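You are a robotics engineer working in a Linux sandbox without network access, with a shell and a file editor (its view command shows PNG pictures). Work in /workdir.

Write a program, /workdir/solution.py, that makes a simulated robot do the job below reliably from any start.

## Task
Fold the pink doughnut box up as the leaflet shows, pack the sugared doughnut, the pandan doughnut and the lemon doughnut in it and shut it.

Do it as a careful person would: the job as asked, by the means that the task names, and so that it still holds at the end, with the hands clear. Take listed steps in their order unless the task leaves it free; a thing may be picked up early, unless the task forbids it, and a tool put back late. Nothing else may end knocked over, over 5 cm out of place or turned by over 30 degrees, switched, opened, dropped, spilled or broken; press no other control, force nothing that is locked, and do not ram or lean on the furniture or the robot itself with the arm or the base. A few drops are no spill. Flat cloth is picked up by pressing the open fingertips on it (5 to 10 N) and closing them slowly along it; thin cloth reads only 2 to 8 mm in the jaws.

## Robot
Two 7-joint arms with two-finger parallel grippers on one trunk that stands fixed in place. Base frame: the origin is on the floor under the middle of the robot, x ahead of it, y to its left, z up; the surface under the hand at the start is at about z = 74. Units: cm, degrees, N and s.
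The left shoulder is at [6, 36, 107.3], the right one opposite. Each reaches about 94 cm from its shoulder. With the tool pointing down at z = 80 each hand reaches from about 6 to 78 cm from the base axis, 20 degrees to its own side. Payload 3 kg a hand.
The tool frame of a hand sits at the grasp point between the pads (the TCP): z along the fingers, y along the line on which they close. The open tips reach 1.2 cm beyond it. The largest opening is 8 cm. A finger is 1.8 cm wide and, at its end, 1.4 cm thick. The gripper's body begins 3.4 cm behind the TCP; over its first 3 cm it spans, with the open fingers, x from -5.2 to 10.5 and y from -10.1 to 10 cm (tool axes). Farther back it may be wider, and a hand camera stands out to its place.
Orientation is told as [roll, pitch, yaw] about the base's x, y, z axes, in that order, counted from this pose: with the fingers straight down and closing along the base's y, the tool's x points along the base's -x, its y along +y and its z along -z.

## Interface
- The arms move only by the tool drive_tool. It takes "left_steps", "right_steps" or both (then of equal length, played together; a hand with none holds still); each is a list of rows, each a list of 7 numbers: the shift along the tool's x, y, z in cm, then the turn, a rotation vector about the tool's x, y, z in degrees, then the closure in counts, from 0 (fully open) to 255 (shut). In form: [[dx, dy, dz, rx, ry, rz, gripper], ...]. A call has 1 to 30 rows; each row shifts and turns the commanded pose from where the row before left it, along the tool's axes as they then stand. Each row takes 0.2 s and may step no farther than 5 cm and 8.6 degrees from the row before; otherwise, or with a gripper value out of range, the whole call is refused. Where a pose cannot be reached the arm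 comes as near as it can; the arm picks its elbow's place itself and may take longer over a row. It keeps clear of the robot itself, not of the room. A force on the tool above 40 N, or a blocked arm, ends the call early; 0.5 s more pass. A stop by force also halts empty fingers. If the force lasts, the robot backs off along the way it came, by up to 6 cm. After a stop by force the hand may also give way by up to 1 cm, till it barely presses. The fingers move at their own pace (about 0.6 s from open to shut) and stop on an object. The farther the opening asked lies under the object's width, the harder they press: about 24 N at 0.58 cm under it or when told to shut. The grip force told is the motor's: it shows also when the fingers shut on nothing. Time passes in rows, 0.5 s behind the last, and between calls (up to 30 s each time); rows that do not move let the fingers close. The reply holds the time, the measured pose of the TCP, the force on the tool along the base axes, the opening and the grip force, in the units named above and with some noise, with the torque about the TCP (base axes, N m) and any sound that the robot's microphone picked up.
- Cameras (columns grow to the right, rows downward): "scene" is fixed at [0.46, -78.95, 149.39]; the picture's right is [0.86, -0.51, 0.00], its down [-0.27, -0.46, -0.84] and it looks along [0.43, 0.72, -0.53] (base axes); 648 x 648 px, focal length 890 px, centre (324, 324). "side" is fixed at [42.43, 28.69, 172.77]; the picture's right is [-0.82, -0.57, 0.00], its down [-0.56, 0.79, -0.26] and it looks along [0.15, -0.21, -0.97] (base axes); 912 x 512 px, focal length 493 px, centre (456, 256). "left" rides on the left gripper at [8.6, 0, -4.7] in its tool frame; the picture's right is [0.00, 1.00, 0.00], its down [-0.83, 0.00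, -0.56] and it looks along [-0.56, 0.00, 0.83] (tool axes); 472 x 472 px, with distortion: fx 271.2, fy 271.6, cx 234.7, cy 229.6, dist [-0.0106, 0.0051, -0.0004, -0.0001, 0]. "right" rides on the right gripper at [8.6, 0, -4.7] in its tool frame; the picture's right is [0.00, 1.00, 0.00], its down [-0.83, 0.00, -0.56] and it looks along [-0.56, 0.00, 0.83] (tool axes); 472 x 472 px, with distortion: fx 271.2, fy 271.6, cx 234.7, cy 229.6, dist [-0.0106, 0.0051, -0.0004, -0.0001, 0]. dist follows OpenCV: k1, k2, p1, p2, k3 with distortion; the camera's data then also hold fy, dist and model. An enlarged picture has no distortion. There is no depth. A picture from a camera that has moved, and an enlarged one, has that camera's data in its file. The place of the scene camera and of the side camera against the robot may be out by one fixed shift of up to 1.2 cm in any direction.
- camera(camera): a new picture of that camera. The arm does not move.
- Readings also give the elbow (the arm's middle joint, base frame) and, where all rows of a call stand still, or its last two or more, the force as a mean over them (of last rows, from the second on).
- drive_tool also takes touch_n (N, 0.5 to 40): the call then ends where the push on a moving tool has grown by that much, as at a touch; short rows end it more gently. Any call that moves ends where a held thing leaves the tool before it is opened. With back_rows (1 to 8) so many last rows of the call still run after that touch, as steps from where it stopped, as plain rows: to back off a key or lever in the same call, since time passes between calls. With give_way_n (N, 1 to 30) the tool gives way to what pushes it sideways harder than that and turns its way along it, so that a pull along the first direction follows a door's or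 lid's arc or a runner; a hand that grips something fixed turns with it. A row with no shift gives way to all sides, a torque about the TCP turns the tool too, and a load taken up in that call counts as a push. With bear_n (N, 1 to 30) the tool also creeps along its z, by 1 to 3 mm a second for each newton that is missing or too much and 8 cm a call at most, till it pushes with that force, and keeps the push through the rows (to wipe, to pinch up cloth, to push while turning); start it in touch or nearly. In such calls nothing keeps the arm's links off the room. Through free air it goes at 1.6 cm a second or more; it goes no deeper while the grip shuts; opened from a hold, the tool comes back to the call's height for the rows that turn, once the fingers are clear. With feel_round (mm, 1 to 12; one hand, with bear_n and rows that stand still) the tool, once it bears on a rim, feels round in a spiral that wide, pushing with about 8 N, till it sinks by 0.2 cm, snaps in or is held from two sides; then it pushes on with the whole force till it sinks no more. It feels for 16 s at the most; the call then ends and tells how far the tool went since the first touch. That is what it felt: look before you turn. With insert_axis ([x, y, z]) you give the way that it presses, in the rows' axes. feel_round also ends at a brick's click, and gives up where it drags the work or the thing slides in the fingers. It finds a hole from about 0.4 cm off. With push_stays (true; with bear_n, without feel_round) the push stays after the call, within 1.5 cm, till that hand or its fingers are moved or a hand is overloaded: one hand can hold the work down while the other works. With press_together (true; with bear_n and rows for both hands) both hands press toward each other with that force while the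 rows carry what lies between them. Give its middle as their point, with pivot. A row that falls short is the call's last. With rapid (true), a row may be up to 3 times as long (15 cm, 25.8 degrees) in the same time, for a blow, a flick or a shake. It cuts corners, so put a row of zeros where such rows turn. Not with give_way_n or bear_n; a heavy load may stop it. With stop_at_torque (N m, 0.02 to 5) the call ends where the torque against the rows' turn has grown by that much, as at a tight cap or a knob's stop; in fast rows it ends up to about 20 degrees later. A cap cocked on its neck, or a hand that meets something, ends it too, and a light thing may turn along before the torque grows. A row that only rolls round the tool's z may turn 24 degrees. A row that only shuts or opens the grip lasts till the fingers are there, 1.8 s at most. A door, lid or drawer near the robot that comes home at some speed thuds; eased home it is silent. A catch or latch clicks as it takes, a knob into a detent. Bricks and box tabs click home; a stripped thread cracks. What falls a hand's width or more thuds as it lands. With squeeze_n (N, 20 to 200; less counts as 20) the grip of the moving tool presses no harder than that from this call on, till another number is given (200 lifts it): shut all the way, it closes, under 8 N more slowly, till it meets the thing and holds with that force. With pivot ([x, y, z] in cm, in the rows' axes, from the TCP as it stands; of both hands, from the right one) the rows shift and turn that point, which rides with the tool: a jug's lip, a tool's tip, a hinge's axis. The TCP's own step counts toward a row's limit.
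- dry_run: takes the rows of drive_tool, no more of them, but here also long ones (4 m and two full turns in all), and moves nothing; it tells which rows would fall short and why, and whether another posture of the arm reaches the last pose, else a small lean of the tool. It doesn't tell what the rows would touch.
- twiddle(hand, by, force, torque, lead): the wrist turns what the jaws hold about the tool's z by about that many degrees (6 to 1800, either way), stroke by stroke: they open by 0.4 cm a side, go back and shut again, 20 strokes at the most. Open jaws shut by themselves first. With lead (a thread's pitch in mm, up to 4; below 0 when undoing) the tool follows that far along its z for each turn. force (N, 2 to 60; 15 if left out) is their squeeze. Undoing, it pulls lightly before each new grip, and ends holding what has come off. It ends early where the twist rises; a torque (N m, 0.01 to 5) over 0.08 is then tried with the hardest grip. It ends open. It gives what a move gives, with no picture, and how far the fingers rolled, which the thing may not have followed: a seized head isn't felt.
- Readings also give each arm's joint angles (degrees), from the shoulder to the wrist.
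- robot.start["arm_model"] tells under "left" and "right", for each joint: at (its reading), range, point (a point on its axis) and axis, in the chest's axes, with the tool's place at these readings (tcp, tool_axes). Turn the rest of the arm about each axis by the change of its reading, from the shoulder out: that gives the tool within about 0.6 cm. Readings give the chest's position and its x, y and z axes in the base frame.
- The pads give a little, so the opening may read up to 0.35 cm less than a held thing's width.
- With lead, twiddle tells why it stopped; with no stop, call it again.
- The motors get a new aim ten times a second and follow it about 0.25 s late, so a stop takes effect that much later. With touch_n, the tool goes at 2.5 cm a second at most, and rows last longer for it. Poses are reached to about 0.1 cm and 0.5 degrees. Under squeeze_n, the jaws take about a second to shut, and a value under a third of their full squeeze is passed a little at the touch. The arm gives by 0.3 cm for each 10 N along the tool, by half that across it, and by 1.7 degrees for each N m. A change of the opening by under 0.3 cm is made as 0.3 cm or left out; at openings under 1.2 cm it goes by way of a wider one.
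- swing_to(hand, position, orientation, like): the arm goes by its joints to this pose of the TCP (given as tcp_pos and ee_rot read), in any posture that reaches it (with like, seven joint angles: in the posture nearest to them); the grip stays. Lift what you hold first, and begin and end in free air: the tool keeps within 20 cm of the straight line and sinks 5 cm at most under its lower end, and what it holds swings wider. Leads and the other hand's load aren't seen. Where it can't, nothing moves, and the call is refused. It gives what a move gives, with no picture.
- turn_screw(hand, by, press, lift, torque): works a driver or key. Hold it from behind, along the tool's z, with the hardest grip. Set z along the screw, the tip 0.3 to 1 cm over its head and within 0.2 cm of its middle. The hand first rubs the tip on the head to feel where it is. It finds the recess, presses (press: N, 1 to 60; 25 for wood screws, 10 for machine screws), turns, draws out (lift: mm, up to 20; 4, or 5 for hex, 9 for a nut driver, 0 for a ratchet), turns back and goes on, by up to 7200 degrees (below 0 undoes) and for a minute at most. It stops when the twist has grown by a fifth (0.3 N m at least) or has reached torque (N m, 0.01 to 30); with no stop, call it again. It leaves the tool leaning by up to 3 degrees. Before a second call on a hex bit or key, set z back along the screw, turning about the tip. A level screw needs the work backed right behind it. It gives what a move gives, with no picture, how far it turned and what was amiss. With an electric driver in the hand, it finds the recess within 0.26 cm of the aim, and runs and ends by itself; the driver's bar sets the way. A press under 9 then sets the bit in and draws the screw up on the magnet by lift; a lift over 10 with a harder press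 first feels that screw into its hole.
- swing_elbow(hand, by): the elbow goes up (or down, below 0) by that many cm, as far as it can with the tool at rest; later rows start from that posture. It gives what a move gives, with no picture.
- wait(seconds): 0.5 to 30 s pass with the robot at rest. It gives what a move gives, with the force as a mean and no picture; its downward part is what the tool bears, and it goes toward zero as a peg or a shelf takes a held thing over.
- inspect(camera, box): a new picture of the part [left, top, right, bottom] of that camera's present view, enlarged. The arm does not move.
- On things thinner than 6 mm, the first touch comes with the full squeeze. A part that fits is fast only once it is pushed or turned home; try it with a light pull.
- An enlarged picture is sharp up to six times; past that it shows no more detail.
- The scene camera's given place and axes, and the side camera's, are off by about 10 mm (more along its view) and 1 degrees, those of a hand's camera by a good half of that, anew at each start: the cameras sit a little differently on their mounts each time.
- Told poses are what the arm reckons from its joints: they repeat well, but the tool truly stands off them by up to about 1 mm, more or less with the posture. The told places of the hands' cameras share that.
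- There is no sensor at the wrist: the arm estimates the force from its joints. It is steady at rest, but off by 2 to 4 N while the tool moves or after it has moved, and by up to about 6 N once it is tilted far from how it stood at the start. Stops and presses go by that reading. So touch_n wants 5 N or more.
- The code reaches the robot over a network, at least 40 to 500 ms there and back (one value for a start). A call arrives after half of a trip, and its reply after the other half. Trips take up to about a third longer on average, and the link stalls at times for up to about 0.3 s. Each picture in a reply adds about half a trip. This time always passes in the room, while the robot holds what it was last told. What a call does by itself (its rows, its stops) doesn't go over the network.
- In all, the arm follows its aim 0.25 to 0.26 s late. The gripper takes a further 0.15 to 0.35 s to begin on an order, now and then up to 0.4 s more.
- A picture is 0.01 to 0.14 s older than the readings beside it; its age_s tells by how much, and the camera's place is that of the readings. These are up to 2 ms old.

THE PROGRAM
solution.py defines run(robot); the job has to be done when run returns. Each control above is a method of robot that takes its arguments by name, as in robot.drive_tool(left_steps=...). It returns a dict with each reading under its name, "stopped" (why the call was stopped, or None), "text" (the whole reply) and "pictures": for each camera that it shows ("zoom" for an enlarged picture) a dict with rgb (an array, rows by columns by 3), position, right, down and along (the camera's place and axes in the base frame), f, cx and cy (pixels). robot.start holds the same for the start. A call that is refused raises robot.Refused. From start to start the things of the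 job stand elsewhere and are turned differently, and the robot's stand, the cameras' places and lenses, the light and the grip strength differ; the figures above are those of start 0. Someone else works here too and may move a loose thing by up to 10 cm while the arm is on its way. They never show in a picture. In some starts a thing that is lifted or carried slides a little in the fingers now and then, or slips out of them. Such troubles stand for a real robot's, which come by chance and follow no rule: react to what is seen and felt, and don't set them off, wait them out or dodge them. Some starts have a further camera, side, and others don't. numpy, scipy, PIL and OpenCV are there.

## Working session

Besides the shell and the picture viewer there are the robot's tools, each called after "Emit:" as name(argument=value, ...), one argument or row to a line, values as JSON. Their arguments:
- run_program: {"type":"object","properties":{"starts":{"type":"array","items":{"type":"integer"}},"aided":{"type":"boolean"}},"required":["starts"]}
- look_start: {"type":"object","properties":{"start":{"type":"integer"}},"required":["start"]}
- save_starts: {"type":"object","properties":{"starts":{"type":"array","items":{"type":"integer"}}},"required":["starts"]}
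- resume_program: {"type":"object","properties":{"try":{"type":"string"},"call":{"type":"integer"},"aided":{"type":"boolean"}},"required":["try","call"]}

Start 0 reads:
clock: 0.0
left_tcp_pos: [46.78, 21.48, 103.34]
left_ee_rot: [0.0, 0.0, 0.0]
left_wrist_force: [0.0, 0.0, 0.0]
left_torque: [0.0, 0.0, 0.0]
left_grip_width: 8.0
left_grip_force: 0.1
left_joint angles: [11.2, -17.3, 8.2, 143.1, 3.0, 54.0, 17.3]
left_elbow: [4.22, 35.21, 139.89]
right_tcp_pos: [54.17, -18.83, 107.38]
right_ee_rot: [0.0, 0.0, 0.1]
right_wrist_force: [0.0, 0.0, 0.0]
right_torque: [0.0, 0.0, 0.0]
right_grip_width: 8.0
right_grip_force: 0.1
right_joint angles: [14.0, -6.3, 5.4, 125.4, 0.7, 60.8, 19.0]
right_elbow: [10.41, -34.13, 139.6]
chest position: [-0.02, 0.01, 107.29]
chest axes: [[1.0, 0.0004, 0.0], [-0.0004, 1.0, 0.0], [0.0, 0.0, 1.0]]
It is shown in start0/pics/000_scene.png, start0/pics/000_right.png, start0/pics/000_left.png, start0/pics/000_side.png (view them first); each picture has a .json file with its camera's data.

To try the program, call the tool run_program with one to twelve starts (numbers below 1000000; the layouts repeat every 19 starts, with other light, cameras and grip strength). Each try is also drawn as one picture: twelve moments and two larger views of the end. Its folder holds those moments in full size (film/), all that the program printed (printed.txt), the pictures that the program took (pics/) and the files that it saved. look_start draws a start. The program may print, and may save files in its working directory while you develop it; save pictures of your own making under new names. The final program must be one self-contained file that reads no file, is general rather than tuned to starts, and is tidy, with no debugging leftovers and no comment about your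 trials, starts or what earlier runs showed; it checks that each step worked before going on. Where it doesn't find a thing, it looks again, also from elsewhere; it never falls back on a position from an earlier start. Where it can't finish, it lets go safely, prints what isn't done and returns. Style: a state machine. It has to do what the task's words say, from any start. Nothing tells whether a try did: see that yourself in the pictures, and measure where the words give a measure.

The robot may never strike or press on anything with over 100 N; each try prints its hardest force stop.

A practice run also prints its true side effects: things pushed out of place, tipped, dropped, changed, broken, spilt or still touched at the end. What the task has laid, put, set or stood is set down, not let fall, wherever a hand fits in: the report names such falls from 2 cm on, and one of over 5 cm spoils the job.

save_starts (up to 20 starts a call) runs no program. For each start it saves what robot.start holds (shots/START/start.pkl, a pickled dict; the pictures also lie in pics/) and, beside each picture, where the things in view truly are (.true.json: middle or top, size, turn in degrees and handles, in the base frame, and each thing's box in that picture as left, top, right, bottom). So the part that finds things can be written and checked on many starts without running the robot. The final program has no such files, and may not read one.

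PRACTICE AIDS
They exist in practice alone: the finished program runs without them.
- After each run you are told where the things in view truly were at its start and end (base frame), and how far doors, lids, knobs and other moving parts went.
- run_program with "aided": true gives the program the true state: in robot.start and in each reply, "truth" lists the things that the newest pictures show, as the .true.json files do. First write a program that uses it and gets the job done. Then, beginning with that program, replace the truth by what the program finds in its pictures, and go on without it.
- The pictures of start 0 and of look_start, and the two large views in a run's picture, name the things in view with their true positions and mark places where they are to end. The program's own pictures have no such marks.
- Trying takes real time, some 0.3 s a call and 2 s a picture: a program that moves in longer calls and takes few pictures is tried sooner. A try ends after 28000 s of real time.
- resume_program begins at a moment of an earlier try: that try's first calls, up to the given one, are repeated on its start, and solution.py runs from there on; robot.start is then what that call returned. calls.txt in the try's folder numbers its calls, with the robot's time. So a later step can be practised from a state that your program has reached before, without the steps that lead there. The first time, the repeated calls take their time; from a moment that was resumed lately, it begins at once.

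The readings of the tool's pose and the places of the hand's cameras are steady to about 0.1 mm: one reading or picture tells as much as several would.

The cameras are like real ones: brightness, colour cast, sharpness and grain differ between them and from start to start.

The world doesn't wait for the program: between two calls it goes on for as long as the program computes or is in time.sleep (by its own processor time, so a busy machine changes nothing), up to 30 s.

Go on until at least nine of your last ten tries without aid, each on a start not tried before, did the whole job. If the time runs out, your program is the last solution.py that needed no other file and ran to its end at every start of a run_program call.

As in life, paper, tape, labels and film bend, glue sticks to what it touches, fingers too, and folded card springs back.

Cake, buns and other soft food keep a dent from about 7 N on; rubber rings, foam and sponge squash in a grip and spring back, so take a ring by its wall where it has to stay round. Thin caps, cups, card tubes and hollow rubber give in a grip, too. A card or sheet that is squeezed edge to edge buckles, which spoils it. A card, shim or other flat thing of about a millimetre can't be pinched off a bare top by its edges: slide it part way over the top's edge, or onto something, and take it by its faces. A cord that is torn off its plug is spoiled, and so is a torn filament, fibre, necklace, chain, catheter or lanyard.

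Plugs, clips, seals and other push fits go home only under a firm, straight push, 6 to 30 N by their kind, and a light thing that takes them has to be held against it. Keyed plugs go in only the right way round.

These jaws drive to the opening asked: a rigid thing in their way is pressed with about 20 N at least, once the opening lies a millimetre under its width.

```bash
cd /workdir && ls -laR . | head -50 && cat start0/pics/*.json && nproc && free -g && python3 -c "import cv2, numpy, scipy; print(cv2.__version__, numpy.__version__, scipy.__version__)"
```

```text
.:
total 16
drwxr-xr-x  4 agent agent 4096 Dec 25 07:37 .
drwxr-xr-x 22 root  root  4096 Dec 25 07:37 ..
drwxr-xr-x  2 agent agent 4096 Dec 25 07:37 pics
drwxr-xr-x  3 agent agent 4096 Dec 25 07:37 start0

./pics:
total 8
drwxr-xr-x 2 agent agent 4096 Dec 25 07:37 .
drwxr-xr-x 4 agent agent 4096 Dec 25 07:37 ..

./start0:
total 12
drwxr-xr-x 3 agent agent 4096 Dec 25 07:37 .
drwxr-xr-x 4 agent agent 4096 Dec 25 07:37 ..
drwxr-xr-x 2 agent agent 4096 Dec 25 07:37 pics

./start0/pics:
total 1852
drwxr-xr-x 2 agent agent   4096 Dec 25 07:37 .
drwxr-xr-x 3 agent agent   4096 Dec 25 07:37 ..
-rw-r--r-- 1 agent agent    272 Jan  1  1970 000_left.json
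-rw-r--r-- 1 agent agent 299039 Jan  1  1970 000_left.png
-rw-r--r-- 1 agent agent    271 Jan  1  1970 000_right.json
-rw-r--r-- 1 agent agent 315486 Jan  1  1970 000_right.png
-rw-r--r-- 1 agent agent    192 Jan  1  1970 000_scene.json
-rw-r--r-- 1 agent agent 584352 Jan  1  1970 000_scene.png
-rw-r--r-- 1 agent agent    196 Jan  1  1970 000_side.json
-rw-r--r-- 1 agent agent 659706 Jan  1  1970 000_side.png
{"position": [38.28, 21.46, 108.13], "right": [-0.0013, 1.0, -0.0004], "down": [0.826, 0.0013, 0.5636], "along": [0.5636, 0.0004, -0.826], "f": 271.2, "cx": 234.7, "cy": 229.6, "fy": 271.6, "dist": [-0.0106, 0.0051, -0.0004, -0.0001, 0], "model": "radial", "age_s": 0.021}{"position": [45.59, -18.84, 112.12], "right": [-0.0023, 1.0, 0.0], "down": [0.8262, 0.0019, 0.5633], "along": [0.5633, 0.0013, -0.8262], "f": 271.2, "cx": 234.7, "cy": 229.6, "fy": 271.6, "dist": [-0.0106, 0.0051, -0.0004, -0.0001, 0], "model": "radial", "age_s": 0.027}{"position": [0.46, -78.95, 149.39], "right": [0.858, -0.5136, 0.0], "down": [-0.2747, -0.4589, -0.845], "along": [0.434, 0.725, -0.5348], "f": 890.2, "cx": 324.0, "cy": 324.0, "age_s": 0.031}{"position": [42.43, 28.69, 172.77], "right": [-0.8183, -0.5748, 0.0], "down": [-0.5555, 0.7908, -0.257], "along": [0.1477, -0.2103, -0.9664], "f": 493.3, "cx": 456.0, "cy": 256.0, "age_s": 0.064}2
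               total        used        free      shared  buff/cache   available
Mem:               3           0           3           0           0           3
Swap:              0           0           0
4.12.0 2.3.5 1.16.1
```

View /workdir/start0/pics/000_scene.png

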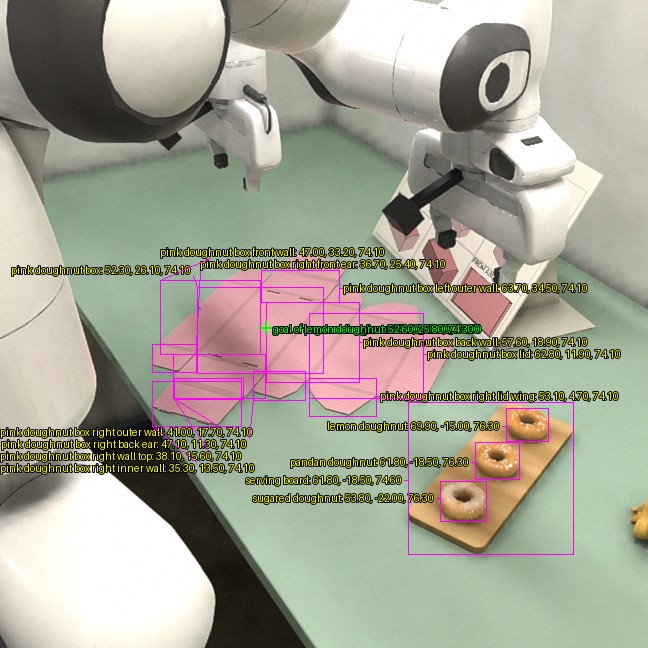

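View /workdir/start0/pics/000_right.png

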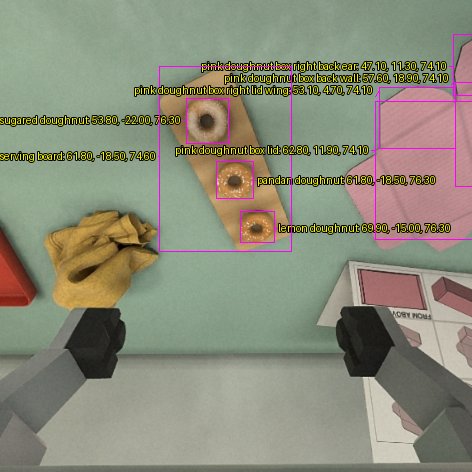

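View /workdir/start0/pics/000_left.png

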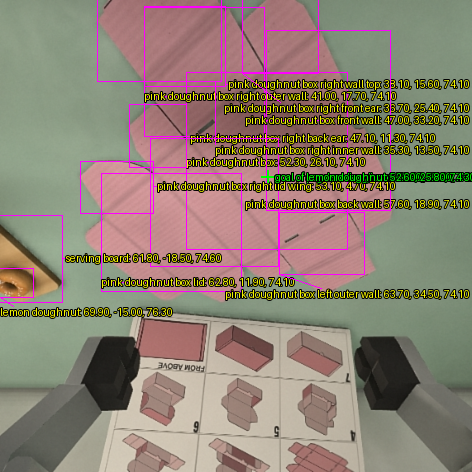

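View /workdir/start0/pics/000_side.png

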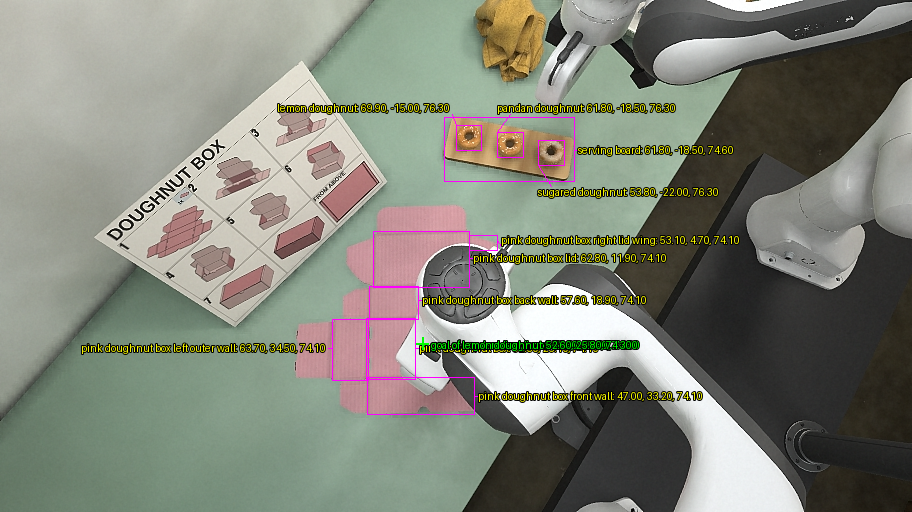

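Emit:
save_starts(
  starts=[0,1,2,3,4,5,6,7,8,9,10,11,12,13,14,15,16,17,18],
)

```text
shots/0: start.pkl, pics/000_scene.true.json, pics/000_right.true.json, pics/000_left.true.json, pics/000_side.true.json
shots/1: start.pkl, pics/000_scene.true.json, pics/000_right.true.json, pics/000_left.true.json, pics/000_side.true.json
shots/2: start.pkl, pics/000_scene.true.json, pics/000_right.true.json, pics/000_left.true.json, pics/000_side.true.json
shots/3: start.pkl, pics/000_scene.true.json, pics/000_right.true.json, pics/000_left.true.json, pics/000_side.true.json
shots/4: start.pkl, pics/000_scene.true.json, pics/000_right.true.json, pics/000_left.true.json, pics/000_side.true.json
shots/5: start.pkl, pics/000_scene.true.json, pics/000_right.true.json, pics/000_left.true.json, pics/000_side.true.json
shots/6: start.pkl, pics/000_scene.true.json, pics/000_right.true.json, pics/000_left.true.json, pics/000_side.true.json
shots/7: start.pkl, pics/000_scene.true.json, pics/000_right.true.json, pics/000_left.true.json, pics/000_side.true.json
shots/8: start.pkl, pics/000_scene.true.json, pics/000_right.true.json, pics/000_left.true.json, pics/000_side.true.json
shots/9: start.pkl, pics/000_scene.true.json, pics/000_right.true.json, pics/000_left.true.json, pics/000_side.true.json
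shots/10: start.pkl, pics/000_scene.true.json, pics/000_right.true.json, pics/000_left.true.json, pics/000_side.true.json
shots/11: start.pkl, pics/000_scene.true.json, pics/000_right.true.json, pics/000_left.true.json, pics/000_side.true.json
shots/12: start.pkl, pics/000_scene.true.json, pics/000_right.true.json, pics/000_left.true.json, pics/000_side.true.json
shots/13: start.pkl, pics/000_scene.true.json, pics/000_right.true.json, pics/000_left.true.json, pics/000_side.true.json
shots/14: start.pkl, pics/000_scene.true.json, pics/000_right.true.json, pics/000_left.true.json, pics/000_side.true.json
shots/15: start.pkl, pics/000_scene.true.json, pics/000_right.true.json, pics/000_left.true.json, pics/000_side.true.json
shots/16: start.pkl, pics/000_scene.true.json, pics/000_right.true.json, pics/000_left.true.json, pics/000_side.true.json
shots/17: start.pkl, pics/000_scene.true.json, pics/000_right.true.json, pics/000_left.true.json, pics/000_side.true.json
shots/18: start.pkl, pics/000_scene.true.json, pics/000_right.true.json, pics/000_left.true.json, pics/000_side.true.json
```

```bash
cd /workdir && ls shots/0 shots/0/pics && cat shots/0/pics/000_scene.true.json && echo && cat shots/0/pics/000_left.true.json; python3 -c "
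import pickle
d=pickle.load(open('shots/0/start.pkl','rb'))
for k,v in d.items():
    if k=='pictures':
        for c,p in v.items(): print(c,{a:(b if a!='rgb' else b.shape) for a,b in p.items()})
    else: print(k,v)
"; pip list 2>/dev/null
```

```text
shots/0:
pics
start.pkl

shots/0/pics:
000_left.json
000_left.png
000_left.true.json
000_right.json
000_right.png
000_right.true.json
000_scene.json
000_scene.png
000_scene.true.json
000_side.json
000_side.png
000_side.true.json
{"time_s": 0.0, "things": [{"name": "pink doughnut box", "centre": [52.3, 26.1, 74.1], "size": [21.6, 11.3, 0.3], "yaw": -143.0, "tilt": 0, "foot_top_z": [74.0, 74.3], "box": [197, 287, 323, 373]}, {"name": "sugared doughnut", "centre": [53.8, -22.0, 76.3], "size": [5.4, 5.2, 2.2], "yaw": -67.0, "tilt": 0, "foot_top_z": [75.2, 77.4], "box": [440, 481, 486, 521]}, {"name": "pink doughnut box inside", "top": [52.6, 25.8, 74.3], "size": [17.2, 8.6], "yaw": -143.0}, {"name": "pandan doughnut", "centre": [61.8, -18.5, 76.3], "size": [5.4, 5.2, 2.2], "yaw": -67.0, "tilt": 0, "foot_top_z": [75.2, 77.4], "box": [475, 442, 519, 479]}, {"name": "lemon doughnut", "centre": [69.9, -15.0, 76.3], "size": [5.4, 5.2, 2.2], "yaw": -67.0, "tilt": 0, "foot_top_z": [75.2, 77.4], "box": [506, 408, 548, 441]}, {"name": "pink doughnut box right outer wall", "centre": [41.0, 17.7, 74.1], "moves": "turns", "axis": [-0.6, 0.8, 0.0], "pivot": [43.6, 19.7, 74.1], "now": -0.0, "shut_open": [90.0, 0.0], "box": [173, 354, 265, 398]}, {"name": "pink doughnut box right back ear", "centre": [47.1, 11.3, 74.1], "handles": [[45.3, 10.5, 74.1]], "moves": "turns", "axis": [-0.6, 0.8, 0.0], "pivot": [49.3, 12.6, 74.1], "now": 0.0, "shut_open": [90.0, 0.0], "box": [253, 371, 305, 400]}, {"name": "pink doughnut box right wall top", "centre":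 [38.1, 15.6, 74.1], "moves": "turns", "axis": [-0.6, 0.8, 0.0], "pivot": [38.4, 15.8, 74.1], "now": 0.0, "shut_open": [90.0, 0.0], "box": [174, 378, 243, 399]}, {"name": "pink doughnut box right front ear", "centre": [36.7, 25.4, 74.1], "handles": [[35.3, 23.9, 74.1]], "moves": "turns", "axis": [-0.6, 0.8, 0.0], "pivot": [38.6, 27.1, 74.1], "now": -0.0, "shut_open": [90.0, 0.0], "box": [152, 344, 196, 372]}, {"name": "pink doughnut box back wall", "centre": [57.6, 18.9, 74.1], "moves": "turns", "axis": [-0.8, -0.6, 0.0], "pivot": [55.7, 21.6, 74.1], "now": -0.0, "shut_open": [90.0, 0.0], "box": [266, 302, 359, 382]}, {"name": "pink doughnut box front wall", "centre": [47.0, 33.2, 74.1], "moves": "turns", "axis": [0.8, 0.6, 0.0], "pivot": [49.0, 30.6, 74.1], "now": 0.0, "shut_open": [90.0, 0.0], "box": [160, 280, 260, 354]}, {"name": "pink doughnut box right inner wall", "centre": [35.3, 13.5, 74.1], "handles": [[33.3, 12.0, 74.1]], "moves": "turns", "axis": [-0.6, 0.8, 0.0], "pivot": [37.9, 15.4, 74.1], "now": 0.0, "shut_open": [90.0, 0.0], "box": [152, 381, 241, 426]}, {"name": "serving board", "centre": [61.8, -18.5, 74.6], "size": [10.0, 27.0, 1.2], "yaw": -67.0, "tilt": 0, "foot_top_z": [74.0, 75.2], "box": [408, 402, 573, 554]}, {"name": "pink doughnut box right lid wing", "centre": [53.1, 4.7, 74.1], "handles": [[51.9, 2.4, 74.1]], "moves": "turns", "axis": [-0.6, 0.8, 0.0], "pivot": [55.0, 6.3, 74.1], "now": 0.0, "shut_open": [90.0, 0.0], "box": [309, 378, 376, 416]}, {"name": "pink doughnut box lid", "centre": [62.8, 11.9, 74.1], "moves": "turns", "axis": [-0.8, -0.6, 0.0], "pivot": [59.6, 16.3, 74.1], "now": -0.0, "shut_open": [90.0, 0.0], "box": [309, 313, 423, 398]}, {"name": "pink doughnut box left outer wall", "centre": [63.7, 34.5, 74.1], "moves": "turns",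 "axis": [0.6, -0.8, 0.0], "pivot": [61.0, 32.6, 74.1], "now": -0.0, "shut_open": [90.0, 0.0], "box": [261, 270, 339, 302]}]}
{"time_s": 0.0, "things": [{"name": "pink doughnut box", "centre": [52.3, 26.1, 74.1], "size": [21.6, 11.3, 0.3], "yaw": -143.0, "tilt": 0, "foot_top_z": [74.0, 74.3], "box": [186, 72, 347, 249]}, {"name": "sugared doughnut", "centre": [53.8, -22.0, 76.3], "size": [5.4, 5.2, 2.2], "yaw": -67.0, "tilt": 0, "foot_top_z": [75.2, 77.4]}, {"name": "pink doughnut box inside", "top": [52.6, 25.8, 74.3], "size": [17.2, 8.6], "yaw": -143.0}, {"name": "pandan doughnut", "centre": [61.8, -18.5, 76.3], "size": [5.4, 5.2, 2.2], "yaw": -67.0, "tilt": 0, "foot_top_z": [75.2, 77.4]}, {"name": "lemon doughnut", "centre": [69.9, -15.0, 76.3], "size": [5.4, 5.2, 2.2], "yaw": -67.0, "tilt": 0, "foot_top_z": [75.2, 77.4], "box": [-7, 268, 33, 297]}, {"name": "pink doughnut box right outer wall", "centre": [41.0, 17.7, 74.1], "moves": "turns", "axis": [-0.6, 0.8, 0.0], "pivot": [43.6, 19.7, 74.1], "now": -0.0, "shut_open": [90.0, 0.0], "box": [144, 7, 264, 136]}, {"name": "pink doughnut box right back ear", "centre": [47.1, 11.3, 74.1], "handles": [[45.3, 10.5, 74.1]], "moves": "turns", "axis": [-0.6, 0.8, 0.0], "pivot": [49.3, 12.6, 74.1], "now": 0.0, "shut_open": [90.0, 0.0], "box": [129, 104, 186, 167]}, {"name": "pink doughnut box right wall top", "centre": [38.1, 15.6, 74.1], "moves": "turns", "axis": [-0.6, 0.8, 0.0], "pivot": [38.4, 15.8, 74.1], "now": 0.0, "shut_open": [90.0, 0.0], "box": [144, 6, 225, 86]}, {"name": "pink doughnut box right front ear", "centre": [36.7, 25.4, 74.1], "handles": [[35.3, 23.9, 74.1]], "moves": "turns", "axis": [-0.6, 0.8, 0.0], "pivot": [38.6, 27.1, 74.1], "now": -0.0, "shut_open": [90.0, 0.0], "box": [242, -11, 318, 73]}, {"name":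 "pink doughnut box back wall", "centre": [57.6, 18.9, 74.1], "moves": "turns", "axis": [-0.8, -0.6, 0.0], "pivot": [55.7, 21.6, 74.1], "now": -0.0, "shut_open": [90.0, 0.0], "box": [150, 138, 278, 266]}, {"name": "pink doughnut box front wall", "centre": [47.0, 33.2, 74.1], "moves": "turns", "axis": [0.8, 0.6, 0.0], "pivot": [49.0, 30.6, 74.1], "now": 0.0, "shut_open": [90.0, 0.0], "box": [266, 30, 390, 210]}, {"name": "pink doughnut box right inner wall", "centre": [35.3, 13.5, 74.1], "handles": [[33.3, 12.0, 74.1]], "moves": "turns", "axis": [-0.6, 0.8, 0.0], "pivot": [37.9, 15.4, 74.1], "now": 0.0, "shut_open": [90.0, 0.0], "box": [97, -16, 221, 81]}, {"name": "serving board", "centre": [61.8, -18.5, 74.6], "size": [10.0, 27.0, 1.2], "yaw": -67.0, "tilt": 0, "foot_top_z": [74.0, 75.2], "box": [-10, 215, 62, 302]}, {"name": "pink doughnut box right lid wing", "centre": [53.1, 4.7, 74.1], "handles": [[51.9, 2.4, 74.1]], "moves": "turns", "axis": [-0.6, 0.8, 0.0], "pivot": [55.0, 6.3, 74.1], "now": 0.0, "shut_open": [90.0, 0.0], "box": [80, 161, 153, 213]}, {"name": "pink doughnut box lid", "centre": [62.8, 11.9, 74.1], "moves": "turns", "axis": [-0.8, -0.6, 0.0], "pivot": [59.6, 16.3, 74.1], "now": -0.0, "shut_open": [90.0, 0.0], "box": [101, 173, 241, 291]}, {"name": "pink doughnut box left outer wall", "centre": [63.7, 34.5, 74.1], "moves": "turns", "axis": [0.6, -0.8, 0.0], "pivot": [61.0, 32.6, 74.1], "now": -0.0, "shut_open": [90.0, 0.0], "box": [279, 212, 364, 274]}]}stopped None
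text clock: 0.0
left_tcp_pos: [46.78, 21.48, 103.34]
left_ee_rot: [0.0, 0.0, 0.0]
left_wrist_force: [0.0, 0.0, 0.0]
left_torque: [0.0, 0.0, 0.0]
left_grip_width: 8.0
left_grip_force: 0.1
left_joint angles: [11.2, -17.3, 8.2, 143.1, 3.0, 54.0, 17.3]
left_elbow: [4.22, 35.21, 139.89]
right_tcp_pos: [54.17, -18.83, 107.38]
right_ee_rot: [0.0, 0.0, 0.1]
right_wrist_force: [0.0, 0.0, 0.0]
right_torque: [0.0, 0.0, 0.0]
right_grip_width: 8.0
right_grip_force: 0.1
right_joint angles: [14.0, -6.3, 5.4, 125.4, 0.7, 60.8, 19.0]
right_elbow: [10.41, -34.13, 139.6]
chest position: [-0.02, 0.01, 107.29]
chest axes: [[1.0, 0.0004, 0.0], [-0.0004, 1.0, 0.0], [0.0, 0.0, 1.0]]
clock 0.0
left_tcp_pos [46.78, 21.48, 103.34]
left_ee_rot [0.0, 0.0, 0.0]
left_wrist_force [0.0, 0.0, 0.0]
left_torque [0.0, 0.0, 0.0]
left_grip_width 8.0
left_grip_force 0.1
left_joint angles [11.2, -17.3, 8.2, 143.1, 3.0, 54.0, 17.3]
left_elbow [4.22, 35.21, 139.89]
right_tcp_pos [54.17, -18.83, 107.38]
right_ee_rot [0.0, 0.0, 0.1]
right_wrist_force [0.0, 0.0, 0.0]
right_torque [0.0, 0.0, 0.0]
right_grip_width 8.0
right_grip_force 0.1
right_joint angles [14.0, -6.3, 5.4, 125.4, 0.7, 60.8, 19.0]
right_elbow [10.41, -34.13, 139.6]
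chest position [-0.02, 0.01, 107.29]
chest axes [[1.0, 0.0004, 0.0], [-0.0004, 1.0, 0.0], [0.0, 0.0, 1.0]]
scene {'position': array([  0.46, -78.95, 149.39]), 'right': array([ 0.858 , -0.5136,  0.    ]), 'down': array([-0.2747, -0.4589, -0.845 ]), 'along': array([ 0.434 ,  0.725 , -0.5348]), 'f': 890.2, 'cx': 324.0, 'cy': 324.0, 'age_s': 0.031, 'rgb': (648, 648, 3)}
right {'position': array([ 45.59, -18.84, 112.12]), 'right': array([-0.0023,  1.    ,  0.    ]), 'down': array([0.8262, 0.0019, 0.5633]), 'along': array([ 0.5633,  0.0013, -0.8262]), 'f': 271.2, 'cx': 234.7, 'cy': 229.6, 'fy': 271.6, 'dist': array([-0.0106,  0.0051, -0.0004, -0.0001,  0.    ]), 'model': 'radial', 'age_s': 0.027, 'rgb': (472, 472, 3)}
left {'position': array([ 38.28,  21.46, 108.13]), 'right': array([-1.3e-03,  1.0e+00, -4.0e-04]), 'down': array([0.826 , 0.0013, 0.5636]), 'along': array([ 5.636e-01,  4.000e-04, -8.260e-01]), 'f': 271.2, 'cx': 234.7, 'cy': 229.6, 'fy': 271.6, 'dist': array([-0.0106,  0.0051, -0.0004, -0.0001,  0.    ]), 'model': 'radial', 'age_s': 0.021, 'rgb': (472, 472, 3)}
side {'position': array([ 42.43,  28.69, 172.77]), 'right': array([-0.8183, -0.5748,  0.    ]), 'down': array([-0.5555,  0.7908, -0.257 ]), 'along': array([ 0.1477, -0.2103, -0.9664]), 'f': 493.3, 'cx': 456.0, 'cy': 256.0, 'age_s': 0.064, 'rgb': (512, 912, 3)}
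arm_model {'left': {'at': [11.17, -17.3, 8.25, 143.1, 3.01, 54.04, 17.3], 'range': [[-164.0, 164.0], [-99.0, 99.0], [-164.0, 164.0], [6.0, 174.0], [-164.0, 164.0], [-33.0, 179.0], [-209.0, 119.0]], 'point': [[6.0, 36.0, 0.0], [6.0, 36.0, 0.0], [-3.22, 37.82, 30.17], [4.2, 35.15, 32.6], [38.38, 24.06, 16.74], [38.38, 24.06, 16.74], [46.79, 21.45, 6.04]], 'axis': [[0.0, 0.0, -1.0], [0.1937, 0.9811, 0.0], [0.2917, -0.0576, -0.9548], [0.3261, 0.9444, 0.0427], [-0.7732, 0.2405, 0.5868], [0.2972, 0.9548, 0.0002], [-0.0006, 0.0, 1.0]], 'slides': [False, False, False, False, False, False, False], 'tcp': [46.79, 21.45, -3.96], 'tool_axes': [[-1.0, -0.0002, -0.0006], [-0.0002, 1.0, 0.0], [0.0006, 0.0, -1.0]]}, 'right': {'at': [13.99, -6.29, 5.43, 125.43, 0.7, 60.81, 19.0], 'range': [[-164.0, 164.0], [-99.0, 99.0], [-164.0, 164.0], [6.0, 174.0], [-164.0, 164.0], [-33.0, 179.0], [-209.0, 119.0]], 'point': [[6.0, -36.0, 0.0], [6.0, -36.0, 0.0], [2.64, -36.84, 31.41], [10.38, -34.11, 32.31], [45.84, -21.75, 20.8], [45.84, -21.75, 20.8], [54.16, -18.88, 10.1]], 'axis': [[0.0, 0.0, 1.0], [-0.2417, 0.9703, 0.0], [-0.1062, -0.0265, 0.994], [-0.3319, 0.9432, -0.0104], [0.8253, 0.2851, -0.4874], [-0.3264, 0.9452, 0.0002], [0.0003, 0.0003, -1.0]], 'slides': [False, False, False, False, False, False, False], 'tcp': [54.16, -18.87, 0.1], 'tool_axes': [[-1.0, -0.0009, -0.0003], [-0.0009, 1.0, 0.0003], [0.0003, 0.0003, -1.0]]}}
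```

```bash
cd /workdir && python3 -c "
import pickle,json,glob
import numpy as np, cv2
rows=[]
for s in range(19):
    d=pickle.load(open(f'shots/{s}/start.pkl','rb'))
    th={}
    for f in glob.glob(f'shots/{s}/pics/*.true.json'):
        for t in json.load(open(f))['things']: th[t['name']]=t
    print(s, list(d['pictures']), d['left_tcp_pos'], d['right_tcp_pos'], d['chest position'])
    for n,t in th.items():
        if 'size' in t: print('    ',n,t.get('centre',t.get('top')),t['size'],t['yaw'])
ims=[cv2.cvtColor(pickle.load(open(f'shots/{s}/start.pkl','rb'))['pictures']['scene']['rgb'],cv2.COLOR_RGB2BGR) for s in range(19)]
ims=[cv2.resize(i,(400,400),interpolation=cv2.INTER_AREA) for i in ims]+[np.zeros((400,400,3),np.uint8)]
cv2.imwrite('pics/all_scene.png',np.vstack([np.hstack(ims[i*5:i*5+5]) for i in range(4)]))
"; python3 -c "import mujoco" ; which gcc g++ cc; python3 --version
```

```text
0 ['scene', 'right', 'left', 'side'] [46.78, 21.48, 103.34] [54.17, -18.83, 107.38] [-0.02, 0.01, 107.29]
     pink doughnut box [52.3, 26.1, 74.1] [21.6, 11.3, 0.3] -143.0
     sugared doughnut [53.8, -22.0, 76.3] [5.4, 5.2, 2.2] -67.0
     pink doughnut box inside [52.6, 25.8, 74.3] [17.2, 8.6] -143.0
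     pandan doughnut [61.8, -18.5, 76.3] [5.4, 5.2, 2.2] -67.0
     lemon doughnut [69.9, -15.0, 76.3] [5.4, 5.2, 2.2] -67.0
     serving board [61.8, -18.5, 74.6] [10.0, 27.0, 1.2] -67.0
1 ['scene', 'right', 'left', 'side'] [55.5, 32.55, 108.06] [51.55, -22.14, 99.96] [-0.0, 0.02, 107.3]
     pink doughnut box [45.2, 28.8, 74.1] [21.6, 11.3, 0.3] -116.0
     sugared doughnut [43.2, -13.2, 76.3] [5.4, 5.2, 2.2] 177.0
     pink doughnut box inside [45.6, 28.6, 74.3] [17.2, 8.6] -116.0
     pandan doughnut [42.6, -21.9, 76.3] [5.4, 5.2, 2.2] 177.0
     lemon doughnut [42.1, -30.7, 76.3] [5.4, 5.2, 2.2] 177.0
     serving board [42.6, -21.9, 74.6] [10.0, 27.0, 1.2] 177.0
2 ['scene', 'right', 'left', 'side'] [48.09, 6.24, 99.22] [50.83, -38.45, 106.5] [0.0, 0.0, 107.29]
     pink doughnut box [40.0, 4.5, 74.1] [21.6, 11.3, 0.3] -85.0
     sugared doughnut [48.2, -31.3, 76.3] [5.4, 5.2, 2.2] -24.0
     pink doughnut box inside [40.4, 4.6, 74.3] [17.2, 8.6] -85.0
     pandan doughnut [51.9, -23.3, 76.3] [5.4, 5.2, 2.2] -24.0
     lemon doughnut [55.5, -15.2, 76.3] [5.4, 5.2, 2.2] -24.0
3 ['scene', 'right', 'left', 'side'] [52.93, 15.24, 107.08] [54.52, -25.82, 106.31] [-0.0, 0.01, 107.31]
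     pink doughnut box [46.8, 15.1, 74.1] [21.6, 11.3, 0.3] -56.0
     sugared doughnut [38.3, -23.2, 76.3] [5.4, 5.2, 2.2] -63.0
     pink doughnut box inside [47.2, 15.3, 74.3] [17.2, 8.6] -56.0
     pandan doughnut [46.1, -19.2, 76.3] [5.4, 5.2, 2.2] -63.0
     lemon doughnut [53.9, -15.2, 76.3] [5.4, 5.2, 2.2] -63.0
     serving board [46.1, -19.2, 74.6] [10.0, 27.0, 1.2] -63.0
4 ['scene', 'right', 'left', 'side'] [55.37, 33.76, 103.12] [51.87, -21.75, 100.32] [0.01, 0.01, 107.3]
     pink doughnut box [41.5, 20.3, 74.1] [21.6, 11.3, 0.3] -73.0
     sugared doughnut [37.2, -8.0, 76.3] [5.4, 5.2, 2.2] -122.0
     pink doughnut box inside [41.9, 20.4, 74.3] [17.2, 8.6] -73.0
     pandan doughnut [44.7, -12.6, 76.3] [5.4, 5.2, 2.2] -122.0
     lemon doughnut [52.2, -17.3, 76.3] [5.4, 5.2, 2.2] -122.0
     serving board [44.7, -12.6, 74.6] [10.0, 27.0, 1.2] -122.0
5 ['scene', 'right', 'left', 'side'] [42.44, 28.95, 107.6] [62.63, -20.35, 106.66] [0.02, -0.01, 107.29]
     pink doughnut box [43.1, 25.9, 74.1] [21.6, 11.3, 0.3] -90.0
     sugared doughnut [41.5, -21.7, 76.3] [5.4, 5.2, 2.2] -46.0
     pink doughnut box inside [43.5, 25.9, 74.3] [17.2, 8.6] -90.0
     pandan doughnut [47.8, -15.5, 76.3] [5.4, 5.2, 2.2] -46.0
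     lemon doughnut [54.1, -9.4, 76.3] [5.4, 5.2, 2.2] -46.0
     serving board [47.8, -15.5, 74.6] [10.0, 27.0, 1.2] -46.0
6 ['scene', 'right', 'left', 'side'] [50.11, 31.07, 100.6] [51.61, -20.1, 108.0] [-0.01, -0.0, 107.29]
     pink doughnut box [51.3, 22.4, 74.1] [21.6, 11.3, 0.3] -108.0
     sugared doughnut [46.9, -8.8, 76.3] [5.4, 5.2, 2.2] -121.0
     pink doughnut box inside [51.7, 22.3, 74.3] [17.2, 8.6] -108.0
     pandan doughnut [54.5, -13.3, 76.3] [5.4, 5.2, 2.2] -121.0
     lemon doughnut [62.1, -17.7, 76.3] [5.4, 5.2, 2.2] -121.0
     serving board [54.5, -13.3, 74.6] [10.0, 27.0, 1.2] -121.0
7 ['scene', 'right', 'left', 'side'] [51.69, 35.15, 103.08] [60.97, -14.01, 107.22] [-0.01, 0.02, 107.31]
     pink doughnut box [53.9, 27.4, 74.1] [21.6, 11.3, 0.3] -67.0
     sugared doughnut [64.9, -3.0, 76.3] [5.4, 5.2, 2.2] 83.0
     pink doughnut box inside [54.3, 27.5, 74.3] [17.2, 8.6] -67.0
     pandan doughnut [56.1, -2.0, 76.3] [5.4, 5.2, 2.2] 83.0
     lemon doughnut [47.4, -0.9, 76.3] [5.4, 5.2, 2.2] 83.0
     serving board [56.1, -2.0, 74.6] [10.0, 27.0, 1.2] 83.0
8 ['scene', 'right', 'left', 'side'] [49.55, 19.49, 104.87] [49.67, -20.11, 104.27] [-0.0, -0.01, 107.3]
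     pink doughnut box [47.8, 19.6, 74.1] [21.6, 11.3, 0.3] -115.0
     sugared doughnut [36.5, -15.0, 76.3] [5.4, 5.2, 2.2] -118.0
     pink doughnut box inside [48.2, 19.4, 74.3] [17.2, 8.6] -115.0
     pandan doughnut [44.3, -19.1, 76.3] [5.4, 5.2, 2.2] -118.0
     lemon doughnut [52.1, -23.2, 76.3] [5.4, 5.2, 2.2] -118.0
     serving board [44.3, -19.1, 74.6] [10.0, 27.0, 1.2] -118.0
9 ['scene', 'right', 'left', 'side'] [50.41, 27.43, 99.09] [54.83, -14.32, 99.93] [-0.02, 0.0, 107.3]
     pink doughnut box [59.2, 24.7, 74.1] [21.6, 11.3, 0.3] -126.0
     sugared doughnut [70.5, -20.0, 76.3] [5.4, 5.2, 2.2] 60.0
     pink doughnut box inside [59.5, 24.5, 74.3] [17.2, 8.6] -126.0
     pandan doughnut [62.9, -15.5, 76.3] [5.4, 5.2, 2.2] 60.0
     lemon doughnut [55.4, -11.1, 76.3] [5.4, 5.2, 2.2] 60.0
     serving board [62.9, -15.5, 74.6] [10.0, 27.0, 1.2] 60.0
10 ['scene', 'right', 'left', 'side'] [63.02, 28.7, 105.48] [62.81, -24.27, 101.41] [0.02, -0.0, 107.3]
     pink doughnut box [54.4, 26.0, 74.1] [21.6, 11.3, 0.3] -108.0
     sugared doughnut [68.9, -17.8, 76.3] [5.4, 5.2, 2.2] 68.0
     pink doughnut box inside [54.8, 25.9, 74.3] [17.2, 8.6] -108.0
     pandan doughnut [60.7, -14.5, 76.3] [5.4, 5.2, 2.2] 68.0
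     lemon doughnut [52.5, -11.3, 76.3] [5.4, 5.2, 2.2] 68.0
     serving board [60.7, -14.5, 74.6] [10.0, 27.0, 1.2] 68.0
11 ['scene', 'right', 'left', 'side'] [52.23, 44.36, 106.06] [61.3, -14.09, 106.4] [-0.01, -0.0, 107.3]
     pink doughnut box [55.9, 30.4, 74.1] [21.6, 11.3, 0.3] -14.0
     sugared doughnut [64.5, 3.4, 76.3] [5.4, 5.2, 2.2] 148.0
     pink doughnut box inside [56.0, 30.8, 74.3] [17.2, 8.6] -14.0
     pandan doughnut [59.8, -4.0, 76.3] [5.4, 5.2, 2.2] 148.0
     lemon doughnut [55.1, -11.5, 76.3] [5.4, 5.2, 2.2] 148.0
     serving board [59.8, -4.0, 74.6] [10.0, 27.0, 1.2] 148.0
12 ['scene', 'right', 'left', 'side'] [50.04, 26.29, 98.72] [63.06, -29.38, 98.08] [0.01, 0.0, 107.28]
     pink doughnut box [43.5, 17.6, 74.1] [21.6, 11.3, 0.3] -135.0
     sugared doughnut [46.6, -13.6, 76.3] [5.4, 5.2, 2.2] -122.0
     pink doughnut box inside [43.8, 17.4, 74.3] [17.2, 8.6] -135.0
     pandan doughnut [54.1, -18.4, 76.3] [5.4, 5.2, 2.2] -122.0
     lemon doughnut [61.5, -23.1, 76.3] [5.4, 5.2, 2.2] -122.0
     serving board [54.1, -18.4, 74.6] [10.0, 27.0, 1.2] -122.0
13 ['scene', 'right', 'left', 'side'] [59.25, 27.4, 98.71] [62.21, -29.23, 107.95] [-0.0, 0.02, 107.29]
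     pink doughnut box [43.2, 23.1, 74.1] [21.6, 11.3, 0.3] -99.0
     sugared doughnut [35.0, -21.2, 76.3] [5.4, 5.2, 2.2] -118.0
     pink doughnut box inside [43.6, 23.0, 74.3] [17.2, 8.6] -99.0
     pandan doughnut [42.8, -25.2, 76.3] [5.4, 5.2, 2.2] -118.0
     lemon doughnut [50.6, -29.3, 76.3] [5.4, 5.2, 2.2] -118.0
     leaflet [87.6, 21.4, 87.3] [42.0, 19.3, 26.5] -89.0
14 ['scene', 'right', 'left', 'side'] [60.04, 19.96, 103.25] [62.77, -30.69, 107.72] [0.0, 0.01, 107.3]
     pink doughnut box [47.8, 14.0, 74.1] [21.6, 11.3, 0.3] -30.0
     sugared doughnut [40.4, -28.7, 76.3] [5.4, 5.2, 2.2] -26.0
     pink doughnut box inside [48.0, 14.3, 74.3] [17.2, 8.6] -30.0
     pandan doughnut [44.2, -20.8, 76.3] [5.4, 5.2, 2.2] -26.0
     lemon doughnut [48.1, -12.9, 76.3] [5.4, 5.2, 2.2] -26.0
15 ['scene', 'right', 'left', 'side'] [64.64, 24.02, 99.27] [47.84, -22.85, 101.96] [0.0, 0.01, 107.31]
     pink doughnut box [48.1, 13.5, 74.1] [21.6, 11.3, 0.3] -71.0
     sugared doughnut [54.5, -24.4, 76.3] [5.4, 5.2, 2.2] -102.0
     pink doughnut box inside [48.5, 13.6, 74.3] [17.2, 8.6] -71.0
     pandan doughnut [63.1, -26.2, 76.3] [5.4, 5.2, 2.2] -102.0
     lemon doughnut [71.7, -28.0, 76.3] [5.4, 5.2, 2.2] -102.0
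     serving board [63.1, -26.2, 74.6] [10.0, 27.0, 1.2] -102.0
16 ['scene', 'right', 'left', 'side'] [47.59, 33.5, 103.03] [55.76, -13.53, 100.52] [-0.01, 0.01, 107.31]
     pink doughnut box [44.9, 26.6, 74.1] [21.6, 11.3, 0.3] -117.0
     sugared doughnut [47.6, -18.9, 76.3] [5.4, 5.2, 2.2] 41.0
     pink doughnut box inside [45.3, 26.4, 74.3] [17.2, 8.6] -117.0
     pandan doughnut [41.9, -12.3, 76.3] [5.4, 5.2, 2.2] 41.0
     lemon doughnut [36.1, -5.6, 76.3] [5.4, 5.2, 2.2] 41.0
     serving board [41.9, -12.3, 74.6] [10.0, 27.0, 1.2] 41.0
17 ['scene', 'right', 'left', 'side'] [65.92, 22.81, 103.92] [61.94, -31.54, 106.24] [0.0, 0.01, 107.3]
     pink doughnut box [44.7, 18.7, 74.1] [21.6, 11.3, 0.3] -126.0
     sugared doughnut [38.6, -14.2, 76.3] [5.4, 5.2, 2.2] -109.0
     pink doughnut box inside [45.1, 18.5, 74.3] [17.2, 8.6] -126.0
     pandan doughnut [46.9, -17.1, 76.3] [5.4, 5.2, 2.2] -109.0
     lemon doughnut [55.2, -20.0, 76.3] [5.4, 5.2, 2.2] -109.0
     leaflet [94.2, 29.8, 87.3] [42.0, 19.3, 26.5] -86.0
     serving board [46.9, -17.1, 74.6] [10.0, 27.0, 1.2] -109.0
18 ['scene', 'right', 'left', 'side'] [45.03, 27.63, 106.62] [63.98, -14.55, 100.0] [-0.0, -0.0, 107.29]
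     pink doughnut box [50.6, 24.2, 74.1] [21.6, 11.3, 0.3] -56.0
     sugared doughnut [51.1, -20.0, 76.3] [5.4, 5.2, 2.2] -26.0
     pink doughnut box inside [50.9, 24.4, 74.3] [17.2, 8.6] -56.0
     pandan doughnut [54.9, -12.1, 76.3] [5.4, 5.2, 2.2] -26.0
     lemon doughnut [58.7, -4.2, 76.3] [5.4, 5.2, 2.2] -26.0
     serving board [54.9, -12.1, 74.6] [10.0, 27.0, 1.2] -26.0
Python 3.13.15which: no gcc in (/usr/local/sbin:/usr/local/bin:/usr/sbin:/usr/bin:/sbin:/bin)
which: no g++ in (/usr/local/sbin:/usr/local/bin:/usr/sbin:/usr/bin:/sbin:/bin)
which: no cc in (/usr/local/sbin:/usr/local/bin:/usr/sbin:/usr/bin:/sbin:/bin)
```

View /workdir/pics/all_scene.png

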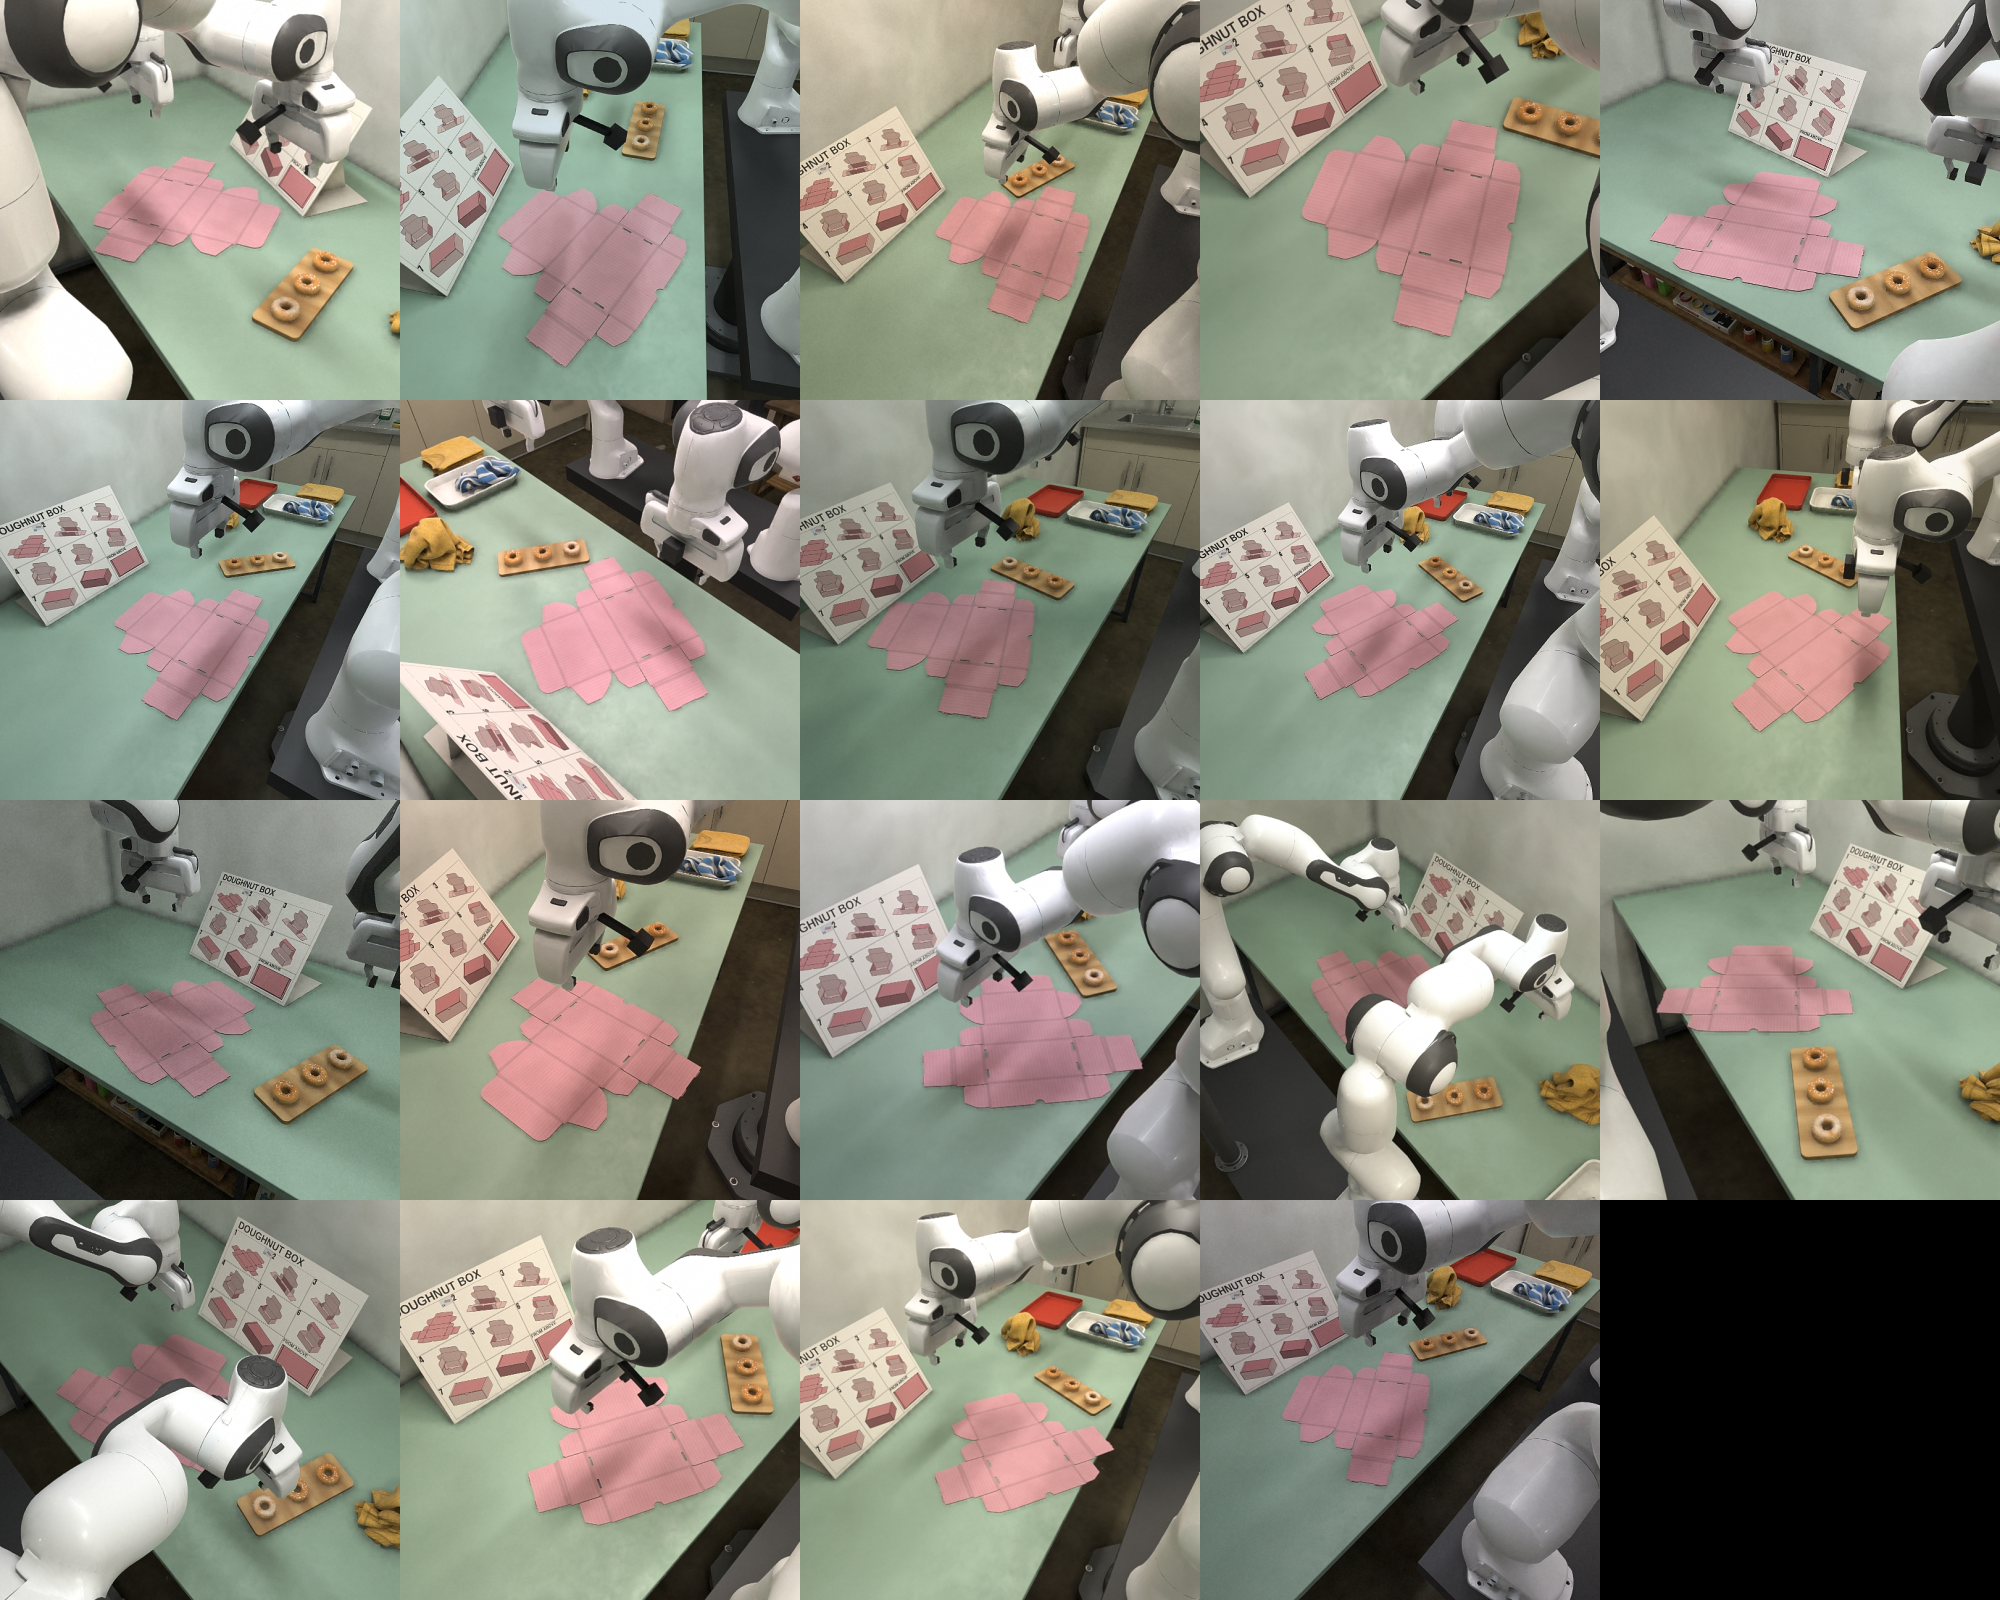

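```bash
cd /workdir && cat > solution.py <<'EOF'
import numpy as np, json
def run(robot):
    print(json.dumps(robot.start.get('truth'), default=str)[:6000])
    r = robot.inspect(camera='side', box=[90,55,390,330])
    print(r['text']); print({k:(v if k!='rgb' else v.shape) for k,v in r['pictures']['zoom'].items()})
    for b in ([130,160,260,290],[190,110,320,240],[240,70,370,200],[180,220,300,330],[240,170,340,270],[290,130,390,230]):
        robot.inspect(camera='side', box=b)
    robot.inspect(camera='left', box=[100,310,380,472])
EOF
```

```text
(no output)
```

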